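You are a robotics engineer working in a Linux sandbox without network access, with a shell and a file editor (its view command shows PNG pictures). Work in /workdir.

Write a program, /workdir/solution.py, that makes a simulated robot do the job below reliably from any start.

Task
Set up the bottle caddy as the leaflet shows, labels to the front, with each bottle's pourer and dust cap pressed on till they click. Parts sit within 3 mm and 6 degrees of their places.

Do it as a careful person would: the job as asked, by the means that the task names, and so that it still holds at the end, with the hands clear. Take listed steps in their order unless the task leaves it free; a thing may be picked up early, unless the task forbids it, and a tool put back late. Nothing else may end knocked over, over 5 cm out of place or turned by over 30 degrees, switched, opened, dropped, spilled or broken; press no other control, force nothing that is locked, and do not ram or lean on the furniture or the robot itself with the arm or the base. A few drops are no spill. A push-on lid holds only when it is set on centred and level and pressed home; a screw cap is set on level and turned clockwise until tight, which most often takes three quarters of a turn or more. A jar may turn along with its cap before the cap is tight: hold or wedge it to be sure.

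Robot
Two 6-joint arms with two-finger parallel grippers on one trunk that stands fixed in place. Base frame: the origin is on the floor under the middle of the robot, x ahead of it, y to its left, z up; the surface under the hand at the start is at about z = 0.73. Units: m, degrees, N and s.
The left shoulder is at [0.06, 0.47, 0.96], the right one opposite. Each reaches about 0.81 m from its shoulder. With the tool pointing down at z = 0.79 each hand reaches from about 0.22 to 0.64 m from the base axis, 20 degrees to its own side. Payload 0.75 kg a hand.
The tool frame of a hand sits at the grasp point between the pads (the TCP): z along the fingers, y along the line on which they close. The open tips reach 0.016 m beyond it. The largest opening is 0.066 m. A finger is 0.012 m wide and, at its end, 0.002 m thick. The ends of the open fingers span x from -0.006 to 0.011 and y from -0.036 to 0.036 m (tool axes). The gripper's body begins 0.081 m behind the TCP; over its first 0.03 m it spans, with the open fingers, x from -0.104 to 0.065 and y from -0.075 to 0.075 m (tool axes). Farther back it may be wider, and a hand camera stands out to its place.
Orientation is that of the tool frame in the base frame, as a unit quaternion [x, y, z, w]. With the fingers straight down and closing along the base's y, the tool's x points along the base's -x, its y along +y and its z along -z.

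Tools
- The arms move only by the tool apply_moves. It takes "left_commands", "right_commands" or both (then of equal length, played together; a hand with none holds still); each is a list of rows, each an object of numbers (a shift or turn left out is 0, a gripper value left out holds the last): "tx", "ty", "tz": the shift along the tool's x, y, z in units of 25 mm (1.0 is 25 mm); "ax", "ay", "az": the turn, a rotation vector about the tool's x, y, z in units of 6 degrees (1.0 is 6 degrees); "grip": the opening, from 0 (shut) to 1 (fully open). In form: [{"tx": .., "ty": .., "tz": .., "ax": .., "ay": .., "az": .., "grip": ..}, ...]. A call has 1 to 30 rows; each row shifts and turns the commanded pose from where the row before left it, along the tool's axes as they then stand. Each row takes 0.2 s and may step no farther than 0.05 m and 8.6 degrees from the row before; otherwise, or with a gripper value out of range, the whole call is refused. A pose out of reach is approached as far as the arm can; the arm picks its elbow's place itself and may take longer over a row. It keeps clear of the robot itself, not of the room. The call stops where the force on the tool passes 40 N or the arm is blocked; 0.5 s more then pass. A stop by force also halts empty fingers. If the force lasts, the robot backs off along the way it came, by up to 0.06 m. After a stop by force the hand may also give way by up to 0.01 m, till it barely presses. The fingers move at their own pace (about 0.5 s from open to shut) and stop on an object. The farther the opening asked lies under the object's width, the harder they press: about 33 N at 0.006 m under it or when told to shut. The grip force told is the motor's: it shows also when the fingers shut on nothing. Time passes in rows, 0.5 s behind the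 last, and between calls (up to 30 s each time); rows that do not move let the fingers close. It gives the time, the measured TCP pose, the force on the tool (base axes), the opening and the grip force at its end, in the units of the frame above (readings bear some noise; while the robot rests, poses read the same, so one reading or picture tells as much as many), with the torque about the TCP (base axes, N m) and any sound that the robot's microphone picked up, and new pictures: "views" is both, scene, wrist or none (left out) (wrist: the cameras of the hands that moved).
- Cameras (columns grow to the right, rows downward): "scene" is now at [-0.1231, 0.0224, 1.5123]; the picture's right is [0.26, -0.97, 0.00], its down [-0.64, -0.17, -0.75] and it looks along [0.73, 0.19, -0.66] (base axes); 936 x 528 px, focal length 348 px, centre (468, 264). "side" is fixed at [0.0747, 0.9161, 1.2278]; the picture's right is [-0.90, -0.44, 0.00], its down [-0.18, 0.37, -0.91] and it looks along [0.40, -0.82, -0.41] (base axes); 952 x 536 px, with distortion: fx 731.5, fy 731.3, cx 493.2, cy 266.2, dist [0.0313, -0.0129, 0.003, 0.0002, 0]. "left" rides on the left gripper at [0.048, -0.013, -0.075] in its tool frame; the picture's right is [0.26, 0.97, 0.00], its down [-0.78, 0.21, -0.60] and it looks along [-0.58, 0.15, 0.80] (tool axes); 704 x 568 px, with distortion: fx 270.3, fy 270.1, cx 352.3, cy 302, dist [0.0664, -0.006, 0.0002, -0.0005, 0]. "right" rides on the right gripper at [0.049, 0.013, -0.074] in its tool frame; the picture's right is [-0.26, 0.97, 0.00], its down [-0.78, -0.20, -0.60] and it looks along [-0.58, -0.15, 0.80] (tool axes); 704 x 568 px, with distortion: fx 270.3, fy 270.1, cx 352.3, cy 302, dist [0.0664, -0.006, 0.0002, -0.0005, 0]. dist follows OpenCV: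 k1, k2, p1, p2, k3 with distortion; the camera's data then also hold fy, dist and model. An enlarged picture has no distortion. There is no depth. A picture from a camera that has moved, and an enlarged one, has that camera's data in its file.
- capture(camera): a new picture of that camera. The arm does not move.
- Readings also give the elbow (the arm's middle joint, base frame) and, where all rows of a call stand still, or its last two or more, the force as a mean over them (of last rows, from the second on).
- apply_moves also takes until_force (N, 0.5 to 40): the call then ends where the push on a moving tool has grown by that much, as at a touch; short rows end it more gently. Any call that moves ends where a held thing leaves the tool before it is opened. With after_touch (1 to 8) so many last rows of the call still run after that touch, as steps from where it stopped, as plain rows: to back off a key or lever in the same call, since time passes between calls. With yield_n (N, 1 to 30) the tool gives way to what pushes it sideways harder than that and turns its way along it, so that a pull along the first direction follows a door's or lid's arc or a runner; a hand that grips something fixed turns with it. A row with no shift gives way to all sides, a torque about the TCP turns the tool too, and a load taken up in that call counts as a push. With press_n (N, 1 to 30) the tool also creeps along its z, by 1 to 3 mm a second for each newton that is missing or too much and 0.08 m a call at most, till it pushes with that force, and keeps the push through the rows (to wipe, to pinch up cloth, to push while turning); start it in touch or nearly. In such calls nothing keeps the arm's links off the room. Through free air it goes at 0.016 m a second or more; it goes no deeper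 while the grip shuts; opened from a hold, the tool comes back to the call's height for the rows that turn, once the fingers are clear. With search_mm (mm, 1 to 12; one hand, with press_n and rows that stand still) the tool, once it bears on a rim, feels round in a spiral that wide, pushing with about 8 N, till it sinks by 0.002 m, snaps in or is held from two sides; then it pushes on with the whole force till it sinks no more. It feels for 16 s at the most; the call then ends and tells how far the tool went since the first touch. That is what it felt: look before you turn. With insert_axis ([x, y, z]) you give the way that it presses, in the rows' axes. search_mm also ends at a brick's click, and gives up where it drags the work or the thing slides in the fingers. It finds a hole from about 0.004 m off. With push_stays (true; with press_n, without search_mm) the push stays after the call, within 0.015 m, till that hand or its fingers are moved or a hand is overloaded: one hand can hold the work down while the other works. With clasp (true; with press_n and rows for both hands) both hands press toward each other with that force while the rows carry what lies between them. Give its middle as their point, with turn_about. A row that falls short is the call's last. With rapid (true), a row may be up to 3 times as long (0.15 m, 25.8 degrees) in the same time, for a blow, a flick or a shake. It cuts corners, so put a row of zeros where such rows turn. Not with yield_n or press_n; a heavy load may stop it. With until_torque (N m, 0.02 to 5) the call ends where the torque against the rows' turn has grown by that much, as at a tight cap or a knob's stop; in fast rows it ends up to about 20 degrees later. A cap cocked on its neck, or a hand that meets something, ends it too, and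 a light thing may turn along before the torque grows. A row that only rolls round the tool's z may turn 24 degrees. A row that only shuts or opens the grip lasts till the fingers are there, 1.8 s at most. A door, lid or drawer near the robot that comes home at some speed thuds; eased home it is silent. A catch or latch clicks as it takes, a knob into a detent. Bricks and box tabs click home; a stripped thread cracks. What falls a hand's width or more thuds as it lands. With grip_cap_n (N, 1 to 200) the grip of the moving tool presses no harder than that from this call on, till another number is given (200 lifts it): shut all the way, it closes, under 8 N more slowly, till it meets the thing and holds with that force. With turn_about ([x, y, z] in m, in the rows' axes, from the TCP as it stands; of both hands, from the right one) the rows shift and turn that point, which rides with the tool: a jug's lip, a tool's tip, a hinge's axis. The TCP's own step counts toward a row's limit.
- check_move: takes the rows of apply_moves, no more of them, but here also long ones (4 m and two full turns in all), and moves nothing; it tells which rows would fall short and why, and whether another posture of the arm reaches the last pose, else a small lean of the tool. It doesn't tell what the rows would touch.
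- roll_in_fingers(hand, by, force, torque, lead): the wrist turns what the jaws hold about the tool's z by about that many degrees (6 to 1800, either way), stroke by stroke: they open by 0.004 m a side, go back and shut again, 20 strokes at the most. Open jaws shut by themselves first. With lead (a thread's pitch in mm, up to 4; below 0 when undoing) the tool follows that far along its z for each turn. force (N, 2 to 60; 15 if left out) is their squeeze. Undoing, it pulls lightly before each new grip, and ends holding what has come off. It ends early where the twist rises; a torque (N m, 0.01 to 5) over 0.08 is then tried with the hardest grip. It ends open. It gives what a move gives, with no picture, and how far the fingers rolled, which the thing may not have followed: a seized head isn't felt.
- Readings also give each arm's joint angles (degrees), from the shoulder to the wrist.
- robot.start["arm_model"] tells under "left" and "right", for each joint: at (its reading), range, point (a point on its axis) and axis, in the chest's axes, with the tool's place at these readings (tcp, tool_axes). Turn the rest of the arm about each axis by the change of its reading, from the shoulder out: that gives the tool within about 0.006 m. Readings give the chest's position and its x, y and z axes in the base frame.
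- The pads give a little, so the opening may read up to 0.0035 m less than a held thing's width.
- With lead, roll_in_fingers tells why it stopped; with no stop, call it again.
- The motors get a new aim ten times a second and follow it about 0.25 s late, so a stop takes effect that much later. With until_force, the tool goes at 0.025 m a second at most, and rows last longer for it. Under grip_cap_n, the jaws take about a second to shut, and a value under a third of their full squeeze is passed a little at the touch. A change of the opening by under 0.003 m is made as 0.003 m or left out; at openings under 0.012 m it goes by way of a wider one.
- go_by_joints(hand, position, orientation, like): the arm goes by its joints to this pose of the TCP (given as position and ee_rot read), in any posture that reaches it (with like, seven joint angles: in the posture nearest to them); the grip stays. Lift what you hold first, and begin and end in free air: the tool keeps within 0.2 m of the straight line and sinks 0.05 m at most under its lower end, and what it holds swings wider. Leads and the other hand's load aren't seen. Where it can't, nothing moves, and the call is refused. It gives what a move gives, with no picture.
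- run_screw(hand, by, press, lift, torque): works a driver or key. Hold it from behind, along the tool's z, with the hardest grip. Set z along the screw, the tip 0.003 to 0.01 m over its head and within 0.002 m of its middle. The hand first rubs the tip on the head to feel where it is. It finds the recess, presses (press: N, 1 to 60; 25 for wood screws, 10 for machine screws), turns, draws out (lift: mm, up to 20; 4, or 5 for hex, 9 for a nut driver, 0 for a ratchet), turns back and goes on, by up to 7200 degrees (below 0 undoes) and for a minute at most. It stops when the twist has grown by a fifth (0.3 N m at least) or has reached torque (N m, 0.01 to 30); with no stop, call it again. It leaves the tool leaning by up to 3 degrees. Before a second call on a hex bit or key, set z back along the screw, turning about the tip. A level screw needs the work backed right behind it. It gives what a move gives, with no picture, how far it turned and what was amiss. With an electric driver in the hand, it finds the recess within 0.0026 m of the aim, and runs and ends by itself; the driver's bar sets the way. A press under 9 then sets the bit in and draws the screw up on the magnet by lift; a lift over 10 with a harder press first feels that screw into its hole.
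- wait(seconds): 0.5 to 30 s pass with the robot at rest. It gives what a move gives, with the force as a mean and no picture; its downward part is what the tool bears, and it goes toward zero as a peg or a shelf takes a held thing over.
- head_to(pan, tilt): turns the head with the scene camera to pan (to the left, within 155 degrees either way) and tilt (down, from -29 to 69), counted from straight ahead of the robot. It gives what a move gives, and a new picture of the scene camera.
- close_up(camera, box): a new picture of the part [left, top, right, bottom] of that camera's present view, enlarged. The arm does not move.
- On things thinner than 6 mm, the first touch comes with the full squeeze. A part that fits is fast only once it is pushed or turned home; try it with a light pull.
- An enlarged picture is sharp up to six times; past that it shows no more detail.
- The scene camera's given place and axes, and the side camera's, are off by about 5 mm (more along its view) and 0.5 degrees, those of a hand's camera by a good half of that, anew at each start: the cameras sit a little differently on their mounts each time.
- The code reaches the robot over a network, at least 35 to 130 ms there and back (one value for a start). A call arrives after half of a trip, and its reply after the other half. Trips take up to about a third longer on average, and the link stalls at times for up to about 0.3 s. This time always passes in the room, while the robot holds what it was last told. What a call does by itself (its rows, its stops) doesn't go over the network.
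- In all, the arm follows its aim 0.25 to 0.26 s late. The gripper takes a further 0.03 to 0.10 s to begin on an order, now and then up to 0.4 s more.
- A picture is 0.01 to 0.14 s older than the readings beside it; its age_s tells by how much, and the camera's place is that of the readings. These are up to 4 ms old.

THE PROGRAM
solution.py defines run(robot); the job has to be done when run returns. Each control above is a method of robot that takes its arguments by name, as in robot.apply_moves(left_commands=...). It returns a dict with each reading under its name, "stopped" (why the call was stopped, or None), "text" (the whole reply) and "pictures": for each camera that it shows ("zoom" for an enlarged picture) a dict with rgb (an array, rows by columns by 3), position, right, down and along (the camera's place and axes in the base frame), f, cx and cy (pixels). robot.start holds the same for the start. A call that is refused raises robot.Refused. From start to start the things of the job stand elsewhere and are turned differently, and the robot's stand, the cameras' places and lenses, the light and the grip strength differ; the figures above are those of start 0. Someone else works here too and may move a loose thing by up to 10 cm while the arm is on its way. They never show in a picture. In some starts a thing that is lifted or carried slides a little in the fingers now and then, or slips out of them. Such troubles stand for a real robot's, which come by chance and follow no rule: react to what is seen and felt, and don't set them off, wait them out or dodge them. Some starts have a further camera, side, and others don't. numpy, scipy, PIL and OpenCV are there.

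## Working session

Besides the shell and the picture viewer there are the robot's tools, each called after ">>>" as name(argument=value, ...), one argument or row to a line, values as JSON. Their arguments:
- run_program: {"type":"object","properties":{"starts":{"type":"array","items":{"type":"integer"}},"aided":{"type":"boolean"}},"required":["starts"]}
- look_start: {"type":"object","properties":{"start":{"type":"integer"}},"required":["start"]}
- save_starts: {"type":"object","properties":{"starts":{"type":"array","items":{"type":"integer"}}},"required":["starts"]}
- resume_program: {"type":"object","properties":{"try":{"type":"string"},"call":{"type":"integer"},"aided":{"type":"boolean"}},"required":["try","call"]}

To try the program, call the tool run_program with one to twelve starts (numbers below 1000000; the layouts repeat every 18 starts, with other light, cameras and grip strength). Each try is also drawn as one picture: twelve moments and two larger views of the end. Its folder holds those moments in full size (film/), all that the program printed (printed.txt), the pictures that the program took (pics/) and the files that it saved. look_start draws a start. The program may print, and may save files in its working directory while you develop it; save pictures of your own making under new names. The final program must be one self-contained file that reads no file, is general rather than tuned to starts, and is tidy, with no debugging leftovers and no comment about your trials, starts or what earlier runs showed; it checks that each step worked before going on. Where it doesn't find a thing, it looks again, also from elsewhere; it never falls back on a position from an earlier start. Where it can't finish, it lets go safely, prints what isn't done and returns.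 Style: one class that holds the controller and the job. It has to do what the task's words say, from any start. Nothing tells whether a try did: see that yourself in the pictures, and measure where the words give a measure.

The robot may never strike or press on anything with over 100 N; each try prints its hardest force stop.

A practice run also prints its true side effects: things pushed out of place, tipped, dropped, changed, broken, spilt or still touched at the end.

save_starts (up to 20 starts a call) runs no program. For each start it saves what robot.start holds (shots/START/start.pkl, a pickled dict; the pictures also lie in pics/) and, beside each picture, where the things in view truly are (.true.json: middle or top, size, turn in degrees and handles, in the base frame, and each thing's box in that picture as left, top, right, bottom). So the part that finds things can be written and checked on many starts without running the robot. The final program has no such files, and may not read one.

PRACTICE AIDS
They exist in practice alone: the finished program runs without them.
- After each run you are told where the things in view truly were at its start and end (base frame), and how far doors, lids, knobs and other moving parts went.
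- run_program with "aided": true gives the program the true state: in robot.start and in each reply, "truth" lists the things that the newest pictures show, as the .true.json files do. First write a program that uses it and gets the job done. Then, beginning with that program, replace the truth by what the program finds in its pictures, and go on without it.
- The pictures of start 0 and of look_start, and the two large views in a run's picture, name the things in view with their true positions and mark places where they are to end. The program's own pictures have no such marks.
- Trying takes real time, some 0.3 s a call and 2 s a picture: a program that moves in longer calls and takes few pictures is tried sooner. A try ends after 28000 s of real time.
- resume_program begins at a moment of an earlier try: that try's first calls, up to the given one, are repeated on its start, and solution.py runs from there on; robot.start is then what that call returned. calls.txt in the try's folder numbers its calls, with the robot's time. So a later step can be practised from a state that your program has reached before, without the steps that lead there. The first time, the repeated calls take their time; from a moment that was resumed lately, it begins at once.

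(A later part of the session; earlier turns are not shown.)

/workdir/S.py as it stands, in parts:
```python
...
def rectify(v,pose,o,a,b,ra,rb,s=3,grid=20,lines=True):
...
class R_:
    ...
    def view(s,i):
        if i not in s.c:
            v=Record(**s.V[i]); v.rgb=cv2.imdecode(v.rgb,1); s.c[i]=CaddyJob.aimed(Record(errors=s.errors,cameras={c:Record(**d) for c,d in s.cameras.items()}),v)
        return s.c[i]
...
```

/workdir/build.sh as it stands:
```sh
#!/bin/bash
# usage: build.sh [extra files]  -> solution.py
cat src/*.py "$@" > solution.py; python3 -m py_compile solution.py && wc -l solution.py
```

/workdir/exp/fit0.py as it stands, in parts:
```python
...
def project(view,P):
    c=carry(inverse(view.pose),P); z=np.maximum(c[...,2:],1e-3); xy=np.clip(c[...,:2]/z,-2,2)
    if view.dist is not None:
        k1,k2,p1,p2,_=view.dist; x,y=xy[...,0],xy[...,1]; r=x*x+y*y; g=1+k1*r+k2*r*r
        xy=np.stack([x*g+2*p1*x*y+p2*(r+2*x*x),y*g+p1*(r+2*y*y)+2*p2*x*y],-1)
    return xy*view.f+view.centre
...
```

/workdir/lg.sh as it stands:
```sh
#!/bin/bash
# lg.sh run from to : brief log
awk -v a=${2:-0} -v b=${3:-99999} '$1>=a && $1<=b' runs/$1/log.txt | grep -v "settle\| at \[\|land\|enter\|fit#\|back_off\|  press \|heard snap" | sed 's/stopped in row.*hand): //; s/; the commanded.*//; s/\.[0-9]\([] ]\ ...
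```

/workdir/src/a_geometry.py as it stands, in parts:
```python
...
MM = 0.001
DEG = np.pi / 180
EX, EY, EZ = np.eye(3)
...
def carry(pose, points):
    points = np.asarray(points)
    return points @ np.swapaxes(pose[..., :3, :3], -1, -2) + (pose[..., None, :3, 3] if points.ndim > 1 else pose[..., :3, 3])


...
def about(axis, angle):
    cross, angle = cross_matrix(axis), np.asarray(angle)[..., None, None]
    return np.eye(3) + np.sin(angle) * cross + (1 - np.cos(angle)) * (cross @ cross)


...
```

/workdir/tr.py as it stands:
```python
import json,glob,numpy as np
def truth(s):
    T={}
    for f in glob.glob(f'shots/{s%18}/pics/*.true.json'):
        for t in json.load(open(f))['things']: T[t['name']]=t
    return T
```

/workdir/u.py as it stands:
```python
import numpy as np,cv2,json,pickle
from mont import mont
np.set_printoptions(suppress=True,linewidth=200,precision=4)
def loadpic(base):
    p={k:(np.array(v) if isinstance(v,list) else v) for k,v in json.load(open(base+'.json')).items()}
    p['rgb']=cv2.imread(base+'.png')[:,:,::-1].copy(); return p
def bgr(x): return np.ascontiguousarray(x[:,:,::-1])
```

```bash
cd /workdir && ./py exp/mock.py "range(0,18,6)" 1 0.02 && ./build.sh exp/dev.py && ./lg.sh 019_start151 | head -70
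```

```text
0 OK 295 calls 1 setbacks 2 faults 10 s
6 OK 282 calls 1 setbacks 2 faults 7 s
12 OK 296 calls 2 setbacks 6 faults 11 s
{'bottle': (416, array([  59.,   63.,   77.,  212.])), 'pourer': (287, array([  99.,  157.,  193.,  219.])), 'cap': (411, array([  68.,  192.,  219.,  238.])), 'measure': (203, array([  59.,   67.,   94.,  116.]))}
2030 solution.py
  85   200 find leaflet #..11 1 [670 134 731] tilt 0 m 0.53 t 0.79  TRUE [5 7 0] tilt 0 age 32
  86   200 find caddy #..17 1 [546 31 729] tilt 0 m 0.63 t 0.95  TRUE [-0 5 0] tilt 0 age 0
  87   200 find holder #..20 1 [539 -190 729] tilt 0 m 0.74 t 0.92  TRUE [2 6 0] tilt 0 age 4
  90   200 find green bottle #..39 3 [553 374 729] tilt 0 m 0.61 t 0.70  TRUE [-0 6 0] tilt 0 age 0
  92   200 find red bottle #..52 2 [347 163 730] tilt 0 m 0.46 t 0.89  TRUE [-0 3 -0] tilt 0 age 0
  93   200 find yellow bottle #..59 1 [602 257 729] tilt 0 m 0.62 t 0.72  TRUE [-0 5 0] tilt 0 age 0
  94   200 find green pourer #..62 1 [540 -190 737] tilt 0 m 0.61 t 0.88  TRUE [1 6 0] tilt 0 age 0
  95   200 find red pourer #..65 1 [600 -188 738] tilt 0 m 0.59 t 0.91  TRUE [1 7 -0] tilt 0 age 0
  96   200 find yellow pourer #..72 1 [480 -192 737] tilt 0 m 0.47 t 0.87  TRUE [1 6 0] tilt 0 age 0
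  97   200 find large measure #..75 1 [366 -19 731] tilt 0 m 0.72 t 0.89  TRUE [1 5 -1] tilt 0 age 0
  98   200 find small measure #..81 1 [284 -70 732] tilt 0 m 0.63 t 0.81  TRUE [2 4 -2] tilt 0 age 0
  99   200 find green cap #..102 1 [663 -184 729] tilt 0 m 0.54 t 0.99  TRUE [1 7 0] tilt 0 age 0
 100   200 find red cap #..124 1 [567 -304 737] tilt 90 m 0.75 t 0.99  TRUE [2 7 -0] tilt 90 age 0
 101   200 find yellow cap #..145 1 [603 -281 730] tilt 0 m 0.70 t 0.99  TRUE [1 7 -0] tilt 0 age 0
 105   311 pick yellow bottle
 114   327  shut 27.10 25.80
 115   330 insert left
 116   335  ** DROP yellow bottle tilted [594 232 779]
 119   339  !! SETBACK dropped
 141   391 fallen? yellow bottle case 0 [602 300 730] 4 views
 141   391 find yellow bottle #..174 1 [603 232 749] tilt 90 m 0.51 t 0.68  TRUE [-0 7 3] tilt 90 age 0
 141   391 pick yellow bottle
 141   391  !! SETBACK no grip brings the yellow bottle to its place
 144   391 pick red bottle
 151   425  shut 26.10 25.90
 152   428 insert left
 153   433  ** DROP red bottle tilted [329 183 780]
 156   437  !! SETBACK dropped
 178   493 fallen? red bottle case 1 [342 100 730] 4 views
 178   493 find red bottle #..203 1 [336 155 752] tilt 89 m 0.45 t 0.49  TRUE [0 4 -0] tilt 90 age 0
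 178   493 pick red bottle
 188   525  shut 46.50 25.90
 189   530 set_down left
 208   560 pick red bottle
 219   577  shut 26.10 26.10
 220   581 insert left
 244   615 pick green bottle
 252   629  shut 27.10 25.60
 253   632 insert left
 275   660   wiggle [-0 1 17] F [3 -1 1] gap 27.10
 288   677 pick yellow bottle
 295   693  shut 24.10 26.10
 296   696 set_down left
 312   721  !! SETBACK the yellow bottle isn't where it was
 333   775 fallen? yellow bottle case 2 [318 272 730] 4 views
 333   775 find yellow bottle #..298 1 [304 247 749] tilt 89 m 0.43 t 0.71  TRUE [-0 4 2] tilt 90 age 0
 333   775 pick yellow bottle
 341   813  shut 45.90 25.60
 342   818 set_down left
 363   852 pick yellow bottle
 373   870  shut 26.10 25.80
 374   872 insert right
 401   908 pick green pourer
 416   931  shut 27.40 26.30
 417   935 set_down right
 437   964 pick green pourer
 450   985  shut 27.40 26.10
 451   990 insert left
 465  1008   wiggle [0 -0 12] F [-3 1 3] gap 27.40
 483  1030 pick red pourer
 497  1051  shut 27.40 25.80
 498  1055 insert right
 523  1089 pick yellow pourer
 531  1103  shut 27.40 25.80
 532  1107 insert right
 563  1147 pick green cap
 573  1165  shut 13.90 26.60
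 574  1167 set_down right
 598  1200 pick green cap
 603  1209  !! SETBACK the green cap isn't where it was
```

>>> run_program(
  starts=[136,141,154,155,156,157,158,159],
  aided=true,
)

```text
start 136: the program ran to its end; ended at 1281 s after 796 calls; force stops 0; side effects: none; picture: runs/020_start136/film.png
truly, at the start (base frame, m): bottle caddy middle [0.487, 0.022, 0.748], turned -92.0 degrees; square vermouth bottle middle [0.596, 0.395, 0.794], turned 53.0 degrees; square red bitter bottle middle [0.498, 0.245, 0.794], turned -105.0 degrees; square pimento dram bottle middle [0.574, 0.261, 0.794], turned -57.0 degrees; large thimble measure middle [0.343, 0.377, 0.75], turned 15.0 degrees; small thimble measure middle [0.506, 0.382, 0.745], turned 4.0 degrees; green pourer middle [0.493, -0.205, 0.774], turned -89.0 degrees; green dust cap middle [0.61, -0.166, 0.742], turned -123.0 degrees; red pourer middle [0.553, -0.205, 0.774], turned -89.0 degrees; red dust cap middle [0.378, -0.146, 0.737], turned 12.0 degrees; yellow pourer middle [0.433, -0.206, 0.774], turned -89.0 degrees; yellow dust cap middle [0.557, -0.267, 0.742], turned -84.0 degrees; pourer holder middle [0.493, -0.205, 0.742], turned -89.0 degrees
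truly, at the end (base frame, m): bottle caddy middle [0.487, 0.022, 0.748], turned -92.0 degrees; square vermouth bottle middle [0.491, 0.127, 0.804], turned -91.0 degrees; square red bitter bottle middle [0.488, 0.058, 0.804], turned -92.0 degrees; square pimento dram bottle middle [0.485, -0.013, 0.804], turned -92.0 degrees; large thimble measure middle [0.5, -0.073, 0.774], turned -105.0 degrees; small thimble measure middle [0.467, -0.114, 0.769], turned -63.0 degrees; green pourer middle [0.491, 0.127, 0.884], turned -34.0 degrees; green dust cap middle [0.491, 0.127, 0.916], turned -65.0 degrees; red pourer middle [0.488, 0.058, 0.884], turned -111.0 degrees; red dust cap middle [0.488, 0.058, 0.916], turned -168.0 degrees; yellow pourer middle [0.485, -0.013, 0.884], turned -32.0 degrees; yellow dust cap middle [0.485, -0.013, 0.916], turned -98.0 degrees; green mailer left inner wall middle [0.255, -0.673, 0.731], turned to 0.0 degrees (shut 90.0, open 0.0); green mailer left wall top middle [0.255, -0.703, 0.731], turned to 0.0 degrees (shut 90.0, open 0.0); cherry pick middle [0.395, 0.589, 0.753], turned -90.0 degrees; green mailer left outer wall middle [0.255, -0.734, 0.731], turned to -0.0 degrees (shut 90.0, open 0.0)
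truly, parts that move: green mailer left inner wall turns from 90 (shut) to 0 (open) degrees: 0 at the start, 0 to 0 on the way, 0 at the end; green mailer left wall top turns from 90 (shut) to 0 (open) degrees: 0 at the start, 0 to 0 on the way, 0 at the end; green mailer left outer wall turns from 90 (shut) to 0 (open) degrees: -0 at the start, -0 to -0 on the way, -0 at the end; green mailer left front ear turns from 90 (shut) to 0 (open) degrees: -0 at the start, -0 to -0 on the way, -0 at the end
The caddy is set up.
calls 796 sim 1281.0 real 1243 cpu 159

start 141: the program ran to its end; ended at 1271 s after 725 calls; force stops 0; side effects: none; picture: runs/020_start141/film.png
truly, at the start (base frame, m): bottle caddy middle [0.57, 0.019, 0.748], turned -92.0 degrees; square vermouth bottle middle [0.459, 0.338, 0.794], turned 88.0 degrees; square red bitter bottle middle [0.454, 0.179, 0.794], turned -44.0 degrees; square pimento dram bottle middle [0.558, 0.232, 0.794], turned 7.0 degrees; large thimble measure middle [0.42, 0.031, 0.75], turned -24.0 degrees; small thimble measure middle [0.443, -0.031, 0.745], turned -40.0 degrees; green pourer middle [0.474, -0.202, 0.774], turned -87.0 degrees; green dust cap middle [0.611, -0.287, 0.742], turned -59.0 degrees; red pourer middle [0.534, -0.199, 0.774], turned -87.0 degrees; red dust cap middle [0.334, -0.205, 0.742], turned -114.0 degrees; yellow pourer middle [0.414, -0.205, 0.774], turned -87.0 degrees; yellow dust cap middle [0.616, -0.248, 0.742], turned -60.0 degrees; pourer holder middle [0.474, -0.202, 0.742], turned -87.0 degrees
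truly, at the end (base frame, m): bottle caddy middle [0.57, 0.019, 0.748], turned -92.0 degrees; square vermouth bottle middle [0.573, 0.123, 0.804], turned -93.0 degrees; square red bitter bottle middle [0.572, 0.055, 0.804], turned -92.0 degrees; square pimento dram bottle middle [0.568, -0.017, 0.804], turned -92.0 degrees; large thimble measure middle [0.583, -0.077, 0.774], turned -50.0 degrees; small thimble measure middle [0.55, -0.117, 0.769], turned -68.0 degrees; green pourer middle [0.573, 0.123, 0.884], turned -52.0 degrees; green dust cap middle [0.573, 0.123, 0.916], turned -28.0 degrees; red pourer middle [0.572, 0.055, 0.884], turned -144.0 degrees; red dust cap middle [0.572, 0.055, 0.916], turned -61.0 degrees; yellow pourer middle [0.568, -0.017, 0.884], turned 135.0 degrees; yellow dust cap middle [0.568, -0.017, 0.916], turned -79.0 degrees; green mailer left inner wall middle [0.255, -0.673, 0.731], turned to 0.0 degrees (shut 90.0, open 0.0); green mailer left wall top middle [0.255, -0.703, 0.731], turned to 0.0 degrees (shut 90.0, open 0.0); cherry pick middle [0.395, 0.589, 0.753], turned -90.0 degrees; green mailer left outer wall middle [0.255, -0.734, 0.731], turned to -0.0 degrees (shut 90.0, open 0.0)
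truly, parts that move: green mailer left inner wall turns from 90 (shut) to 0 (open) degrees: 0 at the start, 0 to 0 on the way, 0 at the end; green mailer left wall top turns from 90 (shut) to 0 (open) degrees: 0 at the start, 0 to 0 on the way, 0 at the end; green mailer left outer wall turns from 90 (shut) to 0 (open) degrees: -0 at the start, -0 to -0 on the way, -0 at the end; green mailer left front ear turns from 90 (shut) to 0 (open) degrees: -0 at the start, -0 to -0 on the way, -0 at the end; green mailer left back ear turns from 90 (shut) to 0 (open) degrees: 0 at the start, 0 to 0 on the way, 0 at the end
Trying again: the left arm stopped: stopped in row 10 (left hand): the held thing left the tool; the commanded pose is now the measured one.
Trying again: the label of the yellow bottle isn't as it was thought to be.
The caddy is set up.
calls 725 sim 1270.1 real 1193 cpu 153

start 154: the program ran to its end; ended at 1197 s after 725 calls; force stops 0; side effects: none; picture: runs/020_start154/film.png
truly, at the start (base frame, m): bottle caddy middle [0.487, 0.022, 0.748], turned -92.0 degrees; square vermouth bottle middle [0.596, 0.395, 0.794], turned 53.0 degrees; square red bitter bottle middle [0.498, 0.245, 0.794], turned -105.0 degrees; square pimento dram bottle middle [0.574, 0.261, 0.794], turned -57.0 degrees; large thimble measure middle [0.343, 0.377, 0.75], turned 15.0 degrees; small thimble measure middle [0.506, 0.382, 0.745], turned 4.0 degrees; green pourer middle [0.493, -0.205, 0.774], turned -89.0 degrees; green dust cap middle [0.61, -0.166, 0.742], turned -123.0 degrees; red pourer middle [0.553, -0.205, 0.774], turned -89.0 degrees; red dust cap middle [0.378, -0.146, 0.737], turned 12.0 degrees; yellow pourer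 middle [0.433, -0.206, 0.774], turned -89.0 degrees; yellow dust cap middle [0.557, -0.267, 0.742], turned -84.0 degrees; pourer holder middle [0.493, -0.205, 0.742], turned -89.0 degrees
truly, at the end (base frame, m): bottle caddy middle [0.487, 0.023, 0.748], turned -92.0 degrees; square vermouth bottle middle [0.491, 0.128, 0.804], turned -92.0 degrees; square red bitter bottle middle [0.488, 0.057, 0.804], turned -92.0 degrees; square pimento dram bottle middle [0.485, -0.013, 0.804], turned -92.0 degrees; large thimble measure middle [0.501, -0.073, 0.774], turned -92.0 degrees; small thimble measure middle [0.467, -0.114, 0.769], turned -63.0 degrees; green pourer middle [0.491, 0.128, 0.884], turned -37.0 degrees; green dust cap middle [0.491, 0.128, 0.916], turned -69.0 degrees; red pourer middle [0.488, 0.057, 0.884], turned -111.0 degrees; red dust cap middle [0.488, 0.057, 0.916], turned -170.0 degrees; yellow pourer middle [0.485, -0.013, 0.884], turned 93.0 degrees; yellow dust cap middle [0.485, -0.013, 0.916], turned -128.0 degrees; green mailer left inner wall middle [0.255, -0.673, 0.731], turned to 0.0 degrees (shut 90.0, open 0.0); green mailer left wall top middle [0.255, -0.703, 0.731], turned to 0.0 degrees (shut 90.0, open 0.0); cherry pick middle [0.395, 0.589, 0.753], turned -90.0 degrees; green mailer left outer wall middle [0.255, -0.734, 0.731], turned to -0.0 degrees (shut 90.0, open 0.0)
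truly, parts that move: green mailer left inner wall turns from 90 (shut) to 0 (open) degrees: 0 at the start, 0 to 0 on the way, 0 at the end; green mailer left wall top turns from 90 (shut) to 0 (open) degrees: 0 at the start, 0 to 0 on the way, 0 at the end; green mailer left outer wall turns from 90 (shut) to 0 (open) degrees: -0 at the start, -0 to -0 on the way, -0 at the end; green mailer left front ear turns from 90 (shut) to 0 (open) degrees: -0 at the start, -0 to -0 on the way, -0 at the end
The caddy is set up.
calls 725 sim 1197.3 real 1169 cpu 151

start 155: the program ran to its end; ended at 1244 s after 782 calls; force stops 0; side effects: none; picture: runs/020_start155/film.png
truly, at the start (base frame, m): bottle caddy middle [0.57, 0.028, 0.748], turned -88.0 degrees; square vermouth bottle middle [0.56, 0.381, 0.794], turned -64.0 degrees; square red bitter bottle middle [0.47, 0.303, 0.794], turned -76.0 degrees; square pimento dram bottle middle [0.587, 0.263, 0.794], turned -67.0 degrees; large thimble measure middle [0.468, 0.127, 0.75], turned -91.0 degrees; small thimble measure middle [0.357, 0.185, 0.745], turned -22.0 degrees; green pourer middle [0.512, -0.201, 0.774], turned -90.0 degrees; green dust cap middle [0.698, -0.239, 0.742], turned -109.0 degrees; red pourer middle [0.572, -0.201, 0.774], turned -90.0 degrees; red dust cap middle [0.632, -0.237, 0.742], turned -56.0 degrees; yellow pourer middle [0.452, -0.201, 0.774], turned -90.0 degrees; yellow dust cap middle [0.486, -0.143, 0.742], turned -66.0 degrees; pourer holder middle [0.512, -0.201, 0.742], turned -90.0 degrees
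truly, at the end (base frame, m): bottle caddy middle [0.57, 0.028, 0.748], turned -88.0 degrees; square vermouth bottle middle [0.567, 0.133, 0.804], turned -88.0 degrees; square red bitter bottle middle [0.569, 0.062, 0.804], turned -88.0 degrees; square pimento dram bottle middle [0.57, -0.008, 0.804], turned -87.0 degrees; large thimble measure middle [0.588, -0.068, 0.774], turned 137.0 degrees; small thimble measure middle [0.558, -0.111, 0.769], turned -67.0 degrees; green pourer middle [0.567, 0.133, 0.884], turned -32.0 degrees; green dust cap middle [0.567, 0.133, 0.916], turned -37.0 degrees; red pourer middle [0.569, 0.062, 0.884], turned 8.0 degrees; red dust cap middle [0.569, 0.062, 0.916], turned 54.0 degrees; yellow pourer middle [0.57, -0.008, 0.884], turned -8.0 degrees; yellow dust cap middle [0.57, -0.008, 0.916], turned 17.0 degrees; green mailer left inner wall middle [0.305, -0.673, 0.731], turned to 0.0 degrees (shut 90.0, open 0.0); green mailer left wall top middle [0.305, -0.703, 0.731], turned to 0.0 degrees (shut 90.0, open 0.0); green mailer left front ear middle [0.22, -0.739, 0.731], turned to -0.0 degrees (shut 90.0, open 0.0); green mailer left outer wall middle [0.305, -0.734, 0.731], turned to -0.0 degrees (shut 90.0, open 0.0)
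truly, parts that move: green mailer left inner wall turns from 90 (shut) to 0 (open) degrees: 0 at the start, 0 to 0 on the way, 0 at the end; green mailer left wall top turns from 90 (shut) to 0 (open) degrees: 0 at the start, 0 to 0 on the way, 0 at the end; green mailer left front ear turns from 90 (shut) to 0 (open) degrees: -0 at the start, -0 to -0 on the way, -0 at the end; green mailer left outer wall turns from 90 (shut) to 0 (open) degrees: -0 at the start, -0 to -0 on the way, -0 at the end; green mailer left back ear turns from 90 (shut) to 0 (open) degrees: 0 at the start, 0 to 0 on the way, 0 at the end
The caddy is set up.
calls 782 sim 1243.8 real 1175 cpu 137

start 156: the program ran to its end; ended at 1205 s after 732 calls; force stops 0; side effects: none; picture: runs/020_start156/film.png
truly, at the start (base frame, m): bottle caddy middle [0.53, 0.036, 0.748], turned 77.0 degrees; square vermouth bottle middle [0.664, 0.379, 0.794], turned -19.0 degrees; square red bitter bottle middle [0.468, 0.319, 0.794], turned 37.0 degrees; square pimento dram bottle middle [0.558, 0.325, 0.794], turned -64.0 degrees; large thimble measure middle [0.398, 0.095, 0.75], turned -86.0 degrees; small thimble measure middle [0.305, 0.291, 0.745], turned -73.0 degrees; green pourer middle [0.458, -0.207, 0.774], turned -84.0 degrees; green dust cap middle [0.607, -0.215, 0.742], turned -82.0 degrees; red pourer middle [0.517, -0.201, 0.774], turned -84.0 degrees; red dust cap middle [0.42, -0.277, 0.737], turned -61.0 degrees; yellow pourer middle [0.398, -0.213, 0.774], turned -84.0 degrees; yellow dust cap middle [0.576, -0.282, 0.737], turned -103.0 degrees; pourer holder middle [0.458, -0.207, 0.742], turned -84.0 degrees; leaflet middle [0.744, -0.042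, 0.863], turned -89.0 degrees
truly, at the end (base frame, m): bottle caddy middle [0.53, 0.036, 0.748], turned 77.0 degrees; square vermouth bottle middle [0.508, -0.066, 0.804], turned 77.0 degrees; square red bitter bottle middle [0.523, 0.002, 0.804], turned 78.0 degrees; square pimento dram bottle middle [0.538, 0.07, 0.804], turned 77.0 degrees; large thimble measure middle [0.536, 0.133, 0.774], turned 100.0 degrees; small thimble measure middle [0.577, 0.166, 0.769], turned 68.0 degrees; green pourer middle [0.508, -0.066, 0.884], turned -96.0 degrees; green dust cap middle [0.508, -0.066, 0.916], turned -110.0 degrees; red pourer middle [0.523, 0.002, 0.884], turned -125.0 degrees; red dust cap middle [0.523, 0.002, 0.916], turned 179.0 degrees; yellow pourer middle [0.538, 0.07, 0.884], turned -53.0 degrees; yellow dust cap middle [0.538, 0.07, 0.916], turned -162.0 degrees; green mailer left inner wall middle [0.255, -0.673, 0.731], turned to 0.0 degrees (shut 90.0, open 0.0); green mailer left wall top middle [0.255, -0.703, 0.731], turned to 0.0 degrees (shut 90.0, open 0.0); cherry pick middle [0.395, 0.589, 0.753], turned -90.0 degrees; kumquat middle [0.395, 0.52, 0.751], turned -90.0 degrees
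truly, parts that move: green mailer left inner wall turns from 90 (shut) to 0 (open) degrees: 0 at the start, 0 to 0 on the way, 0 at the end; green mailer left wall top turns from 90 (shut) to 0 (open) degrees: 0 at the start, 0 to 0 on the way, 0 at the end; green mailer left outer wall turns from 90 (shut) to 0 (open) degrees: -0 at the start, -0 to -0 on the way, -0 at the end; green mailer left front ear turns from 90 (shut) to 0 (open) degrees: -0 at the start, -0 to -0 on the way, -0 at the end; green mailer left back ear turns from 90 (shut) to 0 (open) degrees: 0 at the start, 0 to 0 on the way, 0 at the end
Trying again: the green cap isn't where it was.
The caddy is set up.
calls 732 sim 1204.8 real 1174 cpu 143

start 157: the program ran to its end; ended at 1136 s after 670 calls; force stops 0; side effects: none; picture: runs/020_start157/film.png
truly, at the start (base frame, m): bottle caddy middle [0.521, -0.064, 0.748], turned -94.0 degrees; square vermouth bottle middle [0.568, 0.313, 0.794], turned 177.0 degrees; square red bitter bottle middle [0.385, 0.192, 0.794], turned -115.0 degrees; square pimento dram bottle middle [0.501, 0.176, 0.794], turned -76.0 degrees; large thimble measure middle [0.412, 0.092, 0.75], turned -40.0 degrees; small thimble measure middle [0.609, -0.067, 0.745], turned 82.0 degrees; green pourer middle [0.486, -0.311, 0.774], turned -89.0 degrees; green dust cap middle [0.543, -0.363, 0.742], turned -62.0 degrees; red pourer middle [0.546, -0.31, 0.774], turned -89.0 degrees; red dust cap middle [0.331, -0.293, 0.742], turned -109.0 degrees; yellow pourer middle [0.426, -0.312, 0.774], turned -89.0 degrees; yellow dust cap middle [0.407, -0.251, 0.737], turned 46.0 degrees; pourer holder middle [0.486, -0.311, 0.742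], turned -89.0 degrees
truly, at the end (base frame, m): bottle caddy middle [0.521, -0.064, 0.748], turned -94.0 degrees; square vermouth bottle middle [0.528, 0.04, 0.804], turned -94.0 degrees; square red bitter bottle middle [0.523, -0.029, 0.804], turned -93.0 degrees; square pimento dram bottle middle [0.518, -0.098, 0.804], turned -93.0 degrees; large thimble measure middle [0.531, -0.16, 0.774], turned -18.0 degrees; small thimble measure middle [0.496, -0.199, 0.769], turned 98.0 degrees; green pourer middle [0.528, 0.04, 0.884], turned 30.0 degrees; green dust cap middle [0.528, 0.04, 0.916], turned -70.0 degrees; red pourer middle [0.523, -0.029, 0.884], turned -2.0 degrees; red dust cap middle [0.523, -0.029, 0.916], turned 118.0 degrees; yellow pourer middle [0.518, -0.098, 0.884], turned -123.0 degrees; yellow dust cap middle [0.518, -0.098, 0.916], turned -51.0 degrees; cherry pick middle [0.395, 0.489, 0.753], turned -90.0 degrees; green mailer left inner wall middle [0.255, -0.773, 0.731], turned to 0.0 degrees (shut 90.0, open 0.0); garnish rest middle [0.395, 0.465, 0.743], turned -90.0 degrees; green mailer left wall top middle [0.255, -0.803, 0.731], turned to 0.0 degrees (shut 90.0, open 0.0)
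truly, parts that move: green mailer left inner wall turns from 90 (shut) to 0 (open) degrees: 0 at the start, 0 to 0 on the way, 0 at the end; green mailer left wall top turns from 90 (shut) to 0 (open) degrees: 0 at the start, 0 to 0 on the way, 0 at the end; green mailer left outer wall turns from 90 (shut) to 0 (open) degrees: -0 at the start, -0 to -0 on the way, -0 at the end; green mailer left front ear turns from 90 (shut) to 0 (open) degrees: -0 at the start, -0 to -0 on the way, -0 at the end
Trying again: the red cap isn't where it was.
The caddy is set up.
calls 670 sim 1136.0 real 1125 cpu 142

start 158: the program ran to its end; ended at 1165 s after 703 calls; force stops 0; side effects: none; picture: runs/020_start158/film.png
truly, at the start (base frame, m): bottle caddy middle [0.557, -0.004, 0.748], turned -107.0 degrees; square vermouth bottle middle [0.662, 0.327, 0.794], turned -64.0 degrees; square red bitter bottle middle [0.49, 0.235, 0.794], turned -72.0 degrees; square pimento dram bottle middle [0.606, 0.238, 0.794], turned -118.0 degrees; large thimble measure middle [0.303, 0.266, 0.75], turned 67.0 degrees; small thimble measure middle [0.35, -0.043, 0.745], turned 100.0 degrees; green pourer middle [0.55, -0.255, 0.774], turned -92.0 degrees; green dust cap middle [0.651, -0.344, 0.737], turned -139.0 degrees; red pourer middle [0.61, -0.257, 0.774], turned -92.0 degrees; red dust cap middle [0.39, -0.308, 0.742], turned -62.0 degrees; yellow pourer middle [0.49, -0.253, 0.774], turned -92.0 degrees; yellow dust cap middle [0.45, -0.325, 0.737], turned 54.0 degrees; pourer holder middle [0.55, -0.255, 0.742], turned -92.0 degrees
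truly, at the end (base frame, m): bottle caddy middle [0.557, -0.004, 0.748], turned -107.0 degrees; square vermouth bottle middle [0.587, 0.098, 0.804], turned -107.0 degrees; square red bitter bottle middle [0.568, 0.029, 0.804], turned -107.0 degrees; square pimento dram bottle middle [0.547, -0.038, 0.804], turned -106.0 degrees; large thimble measure middle [0.546, -0.099, 0.774], turned -61.0 degrees; small thimble measure middle [0.503, -0.13, 0.769], turned 75.0 degrees; green pourer middle [0.587, 0.098, 0.884], turned -9.0 degrees; green dust cap middle [0.587, 0.098, 0.916], turned 155.0 degrees; red pourer middle [0.568, 0.029, 0.884], turned -143.0 degrees; red dust cap middle [0.568, 0.029, 0.916], turned 87.0 degrees; yellow pourer middle [0.547, -0.038, 0.884], turned -163.0 degrees; yellow dust cap middle [0.547, -0.038, 0.916], turned -88.0 degrees; green mailer left inner wall middle [0.305, -0.723, 0.731], turned to 0.0 degrees (shut 90.0, open 0.0); green mailer left wall top middle [0.305, -0.753, 0.731], turned to 0.0 degrees (shut 90.0, open 0.0); green mailer left front ear middle [0.22, -0.789, 0.731], turned to -0.0 degrees (shut 90.0, open 0.0); cherry pick middle [0.445, 0.539, 0.753], turned -90.0 degrees
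truly, parts that move: green mailer left inner wall turns from 90 (shut) to 0 (open) degrees: 0 at the start, 0 to 0 on the way, 0 at the end; green mailer left wall top turns from 90 (shut) to 0 (open) degrees: 0 at the start, 0 to 0 on the way, 0 at the end; green mailer left front ear turns from 90 (shut) to 0 (open) degrees: -0 at the start, -0 to -0 on the way, -0 at the end; green mailer left outer wall turns from 90 (shut) to 0 (open) degrees: -0 at the start, -0 to -0 on the way, -0 at the end
Trying again: the large measure isn't where it was.
The caddy is set up.
calls 703 sim 1164.7 real 1138 cpu 136

start 159: the program ran to its end; ended at 1170 s after 725 calls; force stops 0; side effects: none; picture: runs/020_start159/film.png
truly, at the start (base frame, m): bottle caddy middle [0.57, 0.019, 0.748], turned -92.0 degrees; square vermouth bottle middle [0.459, 0.338, 0.794], turned 88.0 degrees; square red bitter bottle middle [0.454, 0.179, 0.794], turned -44.0 degrees; square pimento dram bottle middle [0.558, 0.232, 0.794], turned 7.0 degrees; large thimble measure middle [0.42, 0.031, 0.75], turned -24.0 degrees; small thimble measure middle [0.443, -0.03, 0.745], turned -40.0 degrees; green pourer middle [0.474, -0.202, 0.774], turned -87.0 degrees; green dust cap middle [0.612, -0.286, 0.742], turned -59.0 degrees; red pourer middle [0.534, -0.199, 0.774], turned -87.0 degrees; red dust cap middle [0.334, -0.205, 0.742], turned -114.0 degrees; yellow pourer middle [0.414, -0.205, 0.774], turned -87.0 degrees; yellow dust cap middle [0.616, -0.248, 0.742], turned -60.0 degrees; pourer holder middle [0.474, -0.202, 0.742], turned -87.0 degrees
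truly, at the end (base frame, m): bottle caddy middle [0.57, 0.019, 0.748], turned -92.0 degrees; square vermouth bottle middle [0.574, 0.124, 0.804], turned -94.0 degrees; square red bitter bottle middle [0.571, 0.054, 0.804], turned -91.0 degrees; square pimento dram bottle middle [0.57, -0.015, 0.804], turned -92.0 degrees; large thimble measure middle [0.584, -0.077, 0.774], turned -61.0 degrees; small thimble measure middle [0.55, -0.117, 0.769], turned -57.0 degrees; green pourer middle [0.574, 0.124, 0.884], turned -6.0 degrees; green dust cap middle [0.574, 0.124, 0.916], turned -27.0 degrees; red pourer middle [0.571, 0.054, 0.884], turned 7.0 degrees; red dust cap middle [0.571, 0.054, 0.916], turned -54.0 degrees; yellow pourer middle [0.57, -0.015, 0.884], turned -173.0 degrees; yellow dust cap middle [0.57, -0.015, 0.916], turned -76.0 degrees; green mailer left inner wall middle [0.255, -0.673, 0.731], turned to 0.0 degrees (shut 90.0, open 0.0); green mailer left wall top middle [0.255, -0.703, 0.731], turned to 0.0 degrees (shut 90.0, open 0.0); cherry pick middle [0.395, 0.589, 0.753], turned -90.0 degrees; green mailer left outer wall middle [0.255, -0.734, 0.731], turned to -0.0 degrees (shut 90.0, open 0.0)
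truly, parts that move: green mailer left inner wall turns from 90 (shut) to 0 (open) degrees: 0 at the start, 0 to 0 on the way, 0 at the end; green mailer left wall top turns from 90 (shut) to 0 (open) degrees: 0 at the start, 0 to 0 on the way, 0 at the end; green mailer left outer wall turns from 90 (shut) to 0 (open) degrees: -0 at the start, -0 to -0 on the way, -0 at the end; green mailer left front ear turns from 90 (shut) to 0 (open) degrees: -0 at the start, -0 to -0 on the way, -0 at the end
The caddy is set up.
calls 725 sim 1170.0 real 1100 cpu 124
```

View /workdir/runs/020_start156/film.png

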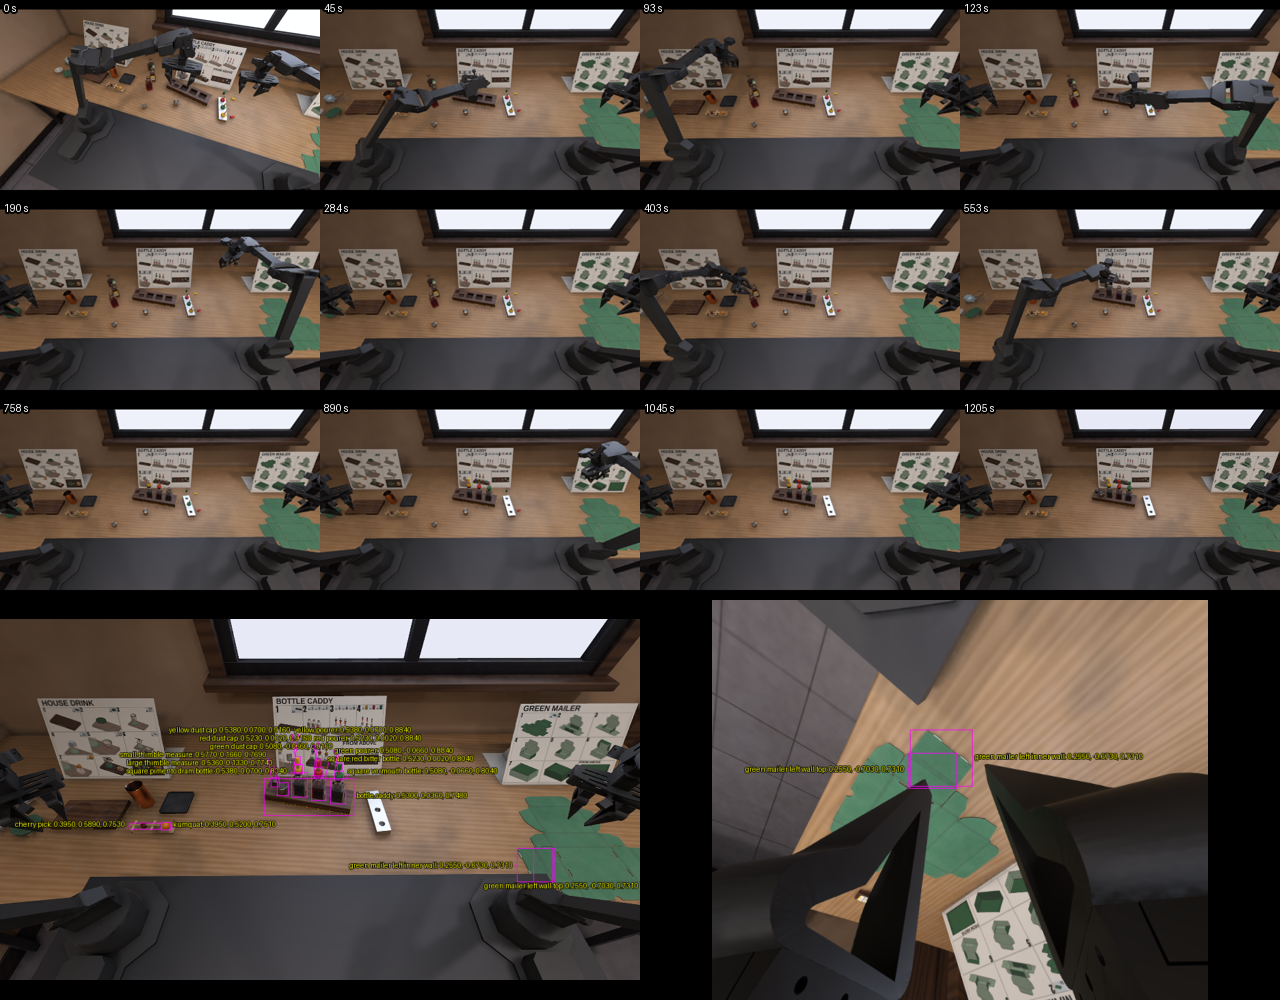

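```bash
cd /workdir && ls v | head -40; ./lg.sh 020_start141 | sed -n 15,45p
```

```text
a.png
b.png
f1_0.pkl
f1_1.pkl
lay.png
 102   204 pick yellow bottle
 111   297  shut 25.90 29.10
 112   300  >> stopped the held thing left the tool
 112   300  !! SETBACK the left arm stopped: the held thing left the tool
 132   348 fallen? yellow bottle case 0 [574 240 730] 4 views
 132   348 find yellow bottle #..155 1 [563 232 730] tilt 0 m 0.51 t 0.74 unread TRUE [-2 4 -0] tilt 0 age 0
 132   348 pick yellow bottle
 140   383  shut 26.30 29.30
 141   386 set_down left
 156   408  !! SETBACK the label of the yellow bottle isn't as it was thought to be
 162   419 pick red bottle
 169   434  shut 25.90 29.00
 170   437 insert left
 197   477 pick green bottle
 209   495  shut 26.60 29.00
 210   498 insert left
 223   518   wiggle [2 -0 21] F [12 -9 11] gap 26.60
 224   520   wiggle [-2 1 14] F [-18 14 -2] gap 26.60
 235   538 pick yellow bottle
 250   563  shut 26.60 29.40
 251   566 insert right
 280   612 pick green pourer
 290   629  shut 27.40 28.40
 291   633 set_down right
 311   661 pick green pourer
 328   688  shut 27.40 29.10
 329   692 insert left
 355   729 pick red pourer
 367   749  shut 27.80 29.40
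 368   753 insert right
 399   796 pick yellow pourer
```

```bash
cd /workdir && cat > exp/lf.py <<'E'
from S import *
R=R_('020_start156')
T=R.states[-1]['things']; L=T['leaflet']['pose']; C=T['caddy']['pose']
best=[]
for i in range(len(R.V)):
    if i>45: break
    v=R.view(i); pts=carry(L,np.array([(-210,0,6),(210,0,6),(210,0,303),(-210,0,303)])@about(EX,-30*DEG).T*MM)
    p=project(v,pts); ok=(p>0).all() and (p<v.rgb.shape[1::-1]).all()
    if ok: best.append((cv2.contourArea(p.astype(np.float32)),i))
best.sort(reverse=True); print(best[:4])
v=R.view(1)
up=about(EX,-30*DEG)@EZ
im=rectify(R.view(best[0][1]),L,[0,0,0],EX,up,(-210,210),(303,0),2.4,1000,False)
cv2.imwrite('v/a.png',im)
E
./py exp/lf.py; ls pics start0/pics | head -30
```

```text
[(321208.7320895783, 37), (66659.28742689348, 21), (66439.91825862825, 4), (65785.72533585783, 9)]
pics:

start0/pics:
000_left.json
000_left.png
000_right.json
000_right.png
000_scene.json
000_scene.png
000_side.json
000_side.png
```

View /workdir/v/a.png

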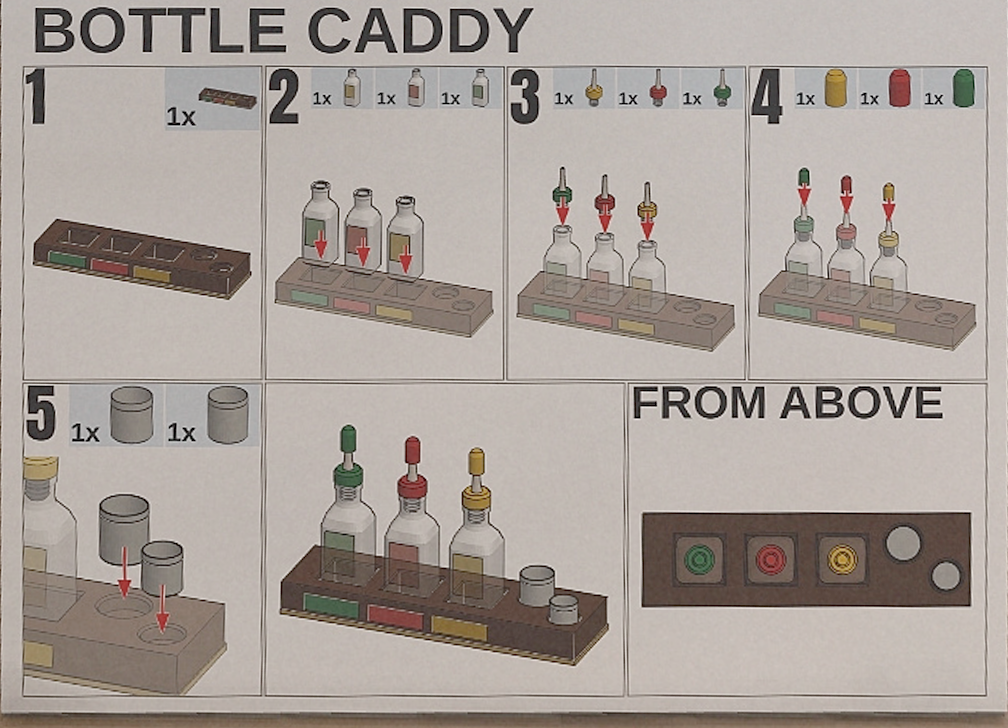

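```bash
cd /workdir && for f in runs/0{10,11,12,13,14,15,16,17,19,20}_*/log.txt; do [ -f $f ] && awk -v f=$f '/ pick /{p=$4" "$5; n++} />> stopped.*left the tool/{print f, $1, "pick#"n, p}' $f; done; echo; for f in runs/0{15,16,17,19,20}_*/log.txt; do [ -f $f ] && grep "check_hold" $f | sed 's/[][]/ /g' | awk -v f=$f '{d=sqrt($7*$7+$8*$8+$9*$9); a=sqrt($10*$10+$11*$11+$12*$12); if (d>3.5 && $6!="bottle" || d>9 || a>5) if ($14>0.4) print f,$1,$5,$6,d,a,$14}' | sort -k2,2n -u; done | head -40
```

```text
runs/016_start136/log.txt 132 pick#3 pick yellow
runs/017_start141/log.txt 151 pick#6 pick yellow
runs/019_start136/log.txt 375 pick#22 pick green
runs/019_start136/log.txt 467 pick#35 pick green
runs/019_start141/log.txt 228 pick#11 pick yellow
runs/019_start141/log.txt 331 pick#14 pick red
runs/020_start141/log.txt 112 pick#3 pick yellow

runs/015_start108/log.txt 574 red cap 0.911043 7.56902 0.74
runs/015_start108/log.txt 577 red cap 1.3 8.77154 0.72
runs/015_start111/log.txt 540 yellow cap 4.28252 5.50182 0.80
runs/015_start112/log.txt 210 red bottle 9.82548 3.76962 0.53
runs/015_start112/log.txt 721 small measure 3.67151 1.22066 0.86
runs/015_start121/log.txt 538 red cap 9.56504 7.46391 0.53
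runs/016_start122/log.txt 509 yellow cap 5.78014 3.94588 0.82
runs/016_start123/log.txt 538 green cap 1.30384 6.35138 0.78
runs/016_start123/log.txt 662 yellow cap 2.79464 9.17279 0.88
runs/016_start125/log.txt 184 red bottle 11.761 5.22111 0.65
runs/016_start125/log.txt 579 yellow cap 4.39431 1.94165 0.65
runs/016_start128/log.txt 648 large measure 5.03587 2.43516 0.53
runs/016_start128/log.txt 651 large measure 4.49222 1.772 0.57
runs/016_start132/log.txt 738 large measure 3.89615 5.68331 0.76
runs/016_start132/log.txt 750 large measure 8.7704 15.5032 0.74
runs/016_start135/log.txt 669 green cap 7.90633 1.81108 0.62
runs/016_start136/log.txt 286 green bottle 3.19687 6.9 0.48
runs/016_start138/log.txt 224 yellow bottle 9.00722 5.42125 0.62
runs/016_start138/log.txt 255 yellow bottle 20.1102 8.91908 0.41
runs/016_start138/log.txt 780 red cap 1.39642 5.23832 0.64
runs/017_start144/log.txt 196 yellow bottle 12.2874 4.10366 0.49
runs/017_start148/log.txt 201 red bottle 8.05667 5.51725 0.47
runs/017_start149/log.txt 464 yellow pourer 8.68677 19.4777 0.73
runs/017_start149/log.txt 467 yellow pourer 9.21466 19.3982 0.72
runs/019_start136/log.txt 195 yellow bottle 9.11757 4.18569 0.57
runs/019_start141/log.txt 647 yellow bottle 42.5333 22.6241 0.42
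runs/019_start151/log.txt 535 yellow pourer 4.54973 0.714143 0.69
runs/019_start152/log.txt 697 green bottle 15.0456 1.25698 0.62
runs/019_start152/log.txt 700 green bottle 14.8691 1.23693 0.62
runs/019_start152/log.txt 1153 yellow cap 1.87083 5.04579 0.69
runs/020_start136/log.txt 225 green bottle 4.15933 5.08134 0.58
runs/020_start136/log.txt 305 green pourer 3.97744 1.58114 0.70
runs/020_start136/log.txt 429 yellow pourer 3.76431 0.547723 0.67
runs/020_start155/log.txt 616 yellow cap 1.59374 8.02122 0.70
runs/020_start156/log.txt 264 yellow bottle 9.25959 3.37491 0.52
runs/020_start156/log.txt 712 small measure 2.61151 5.21824 0.79
runs/020_start157/log.txt 264 green bottle 9.8158 1.22474 0.48
runs/020_start157/log.txt 267 green bottle 9.28978 1.94422 0.51
runs/020_start157/log.txt 603 small measure 3.7 0.282843 0.81
runs/020_start159/log.txt 209 green bottle 4.36005 6.68281 0.58
```

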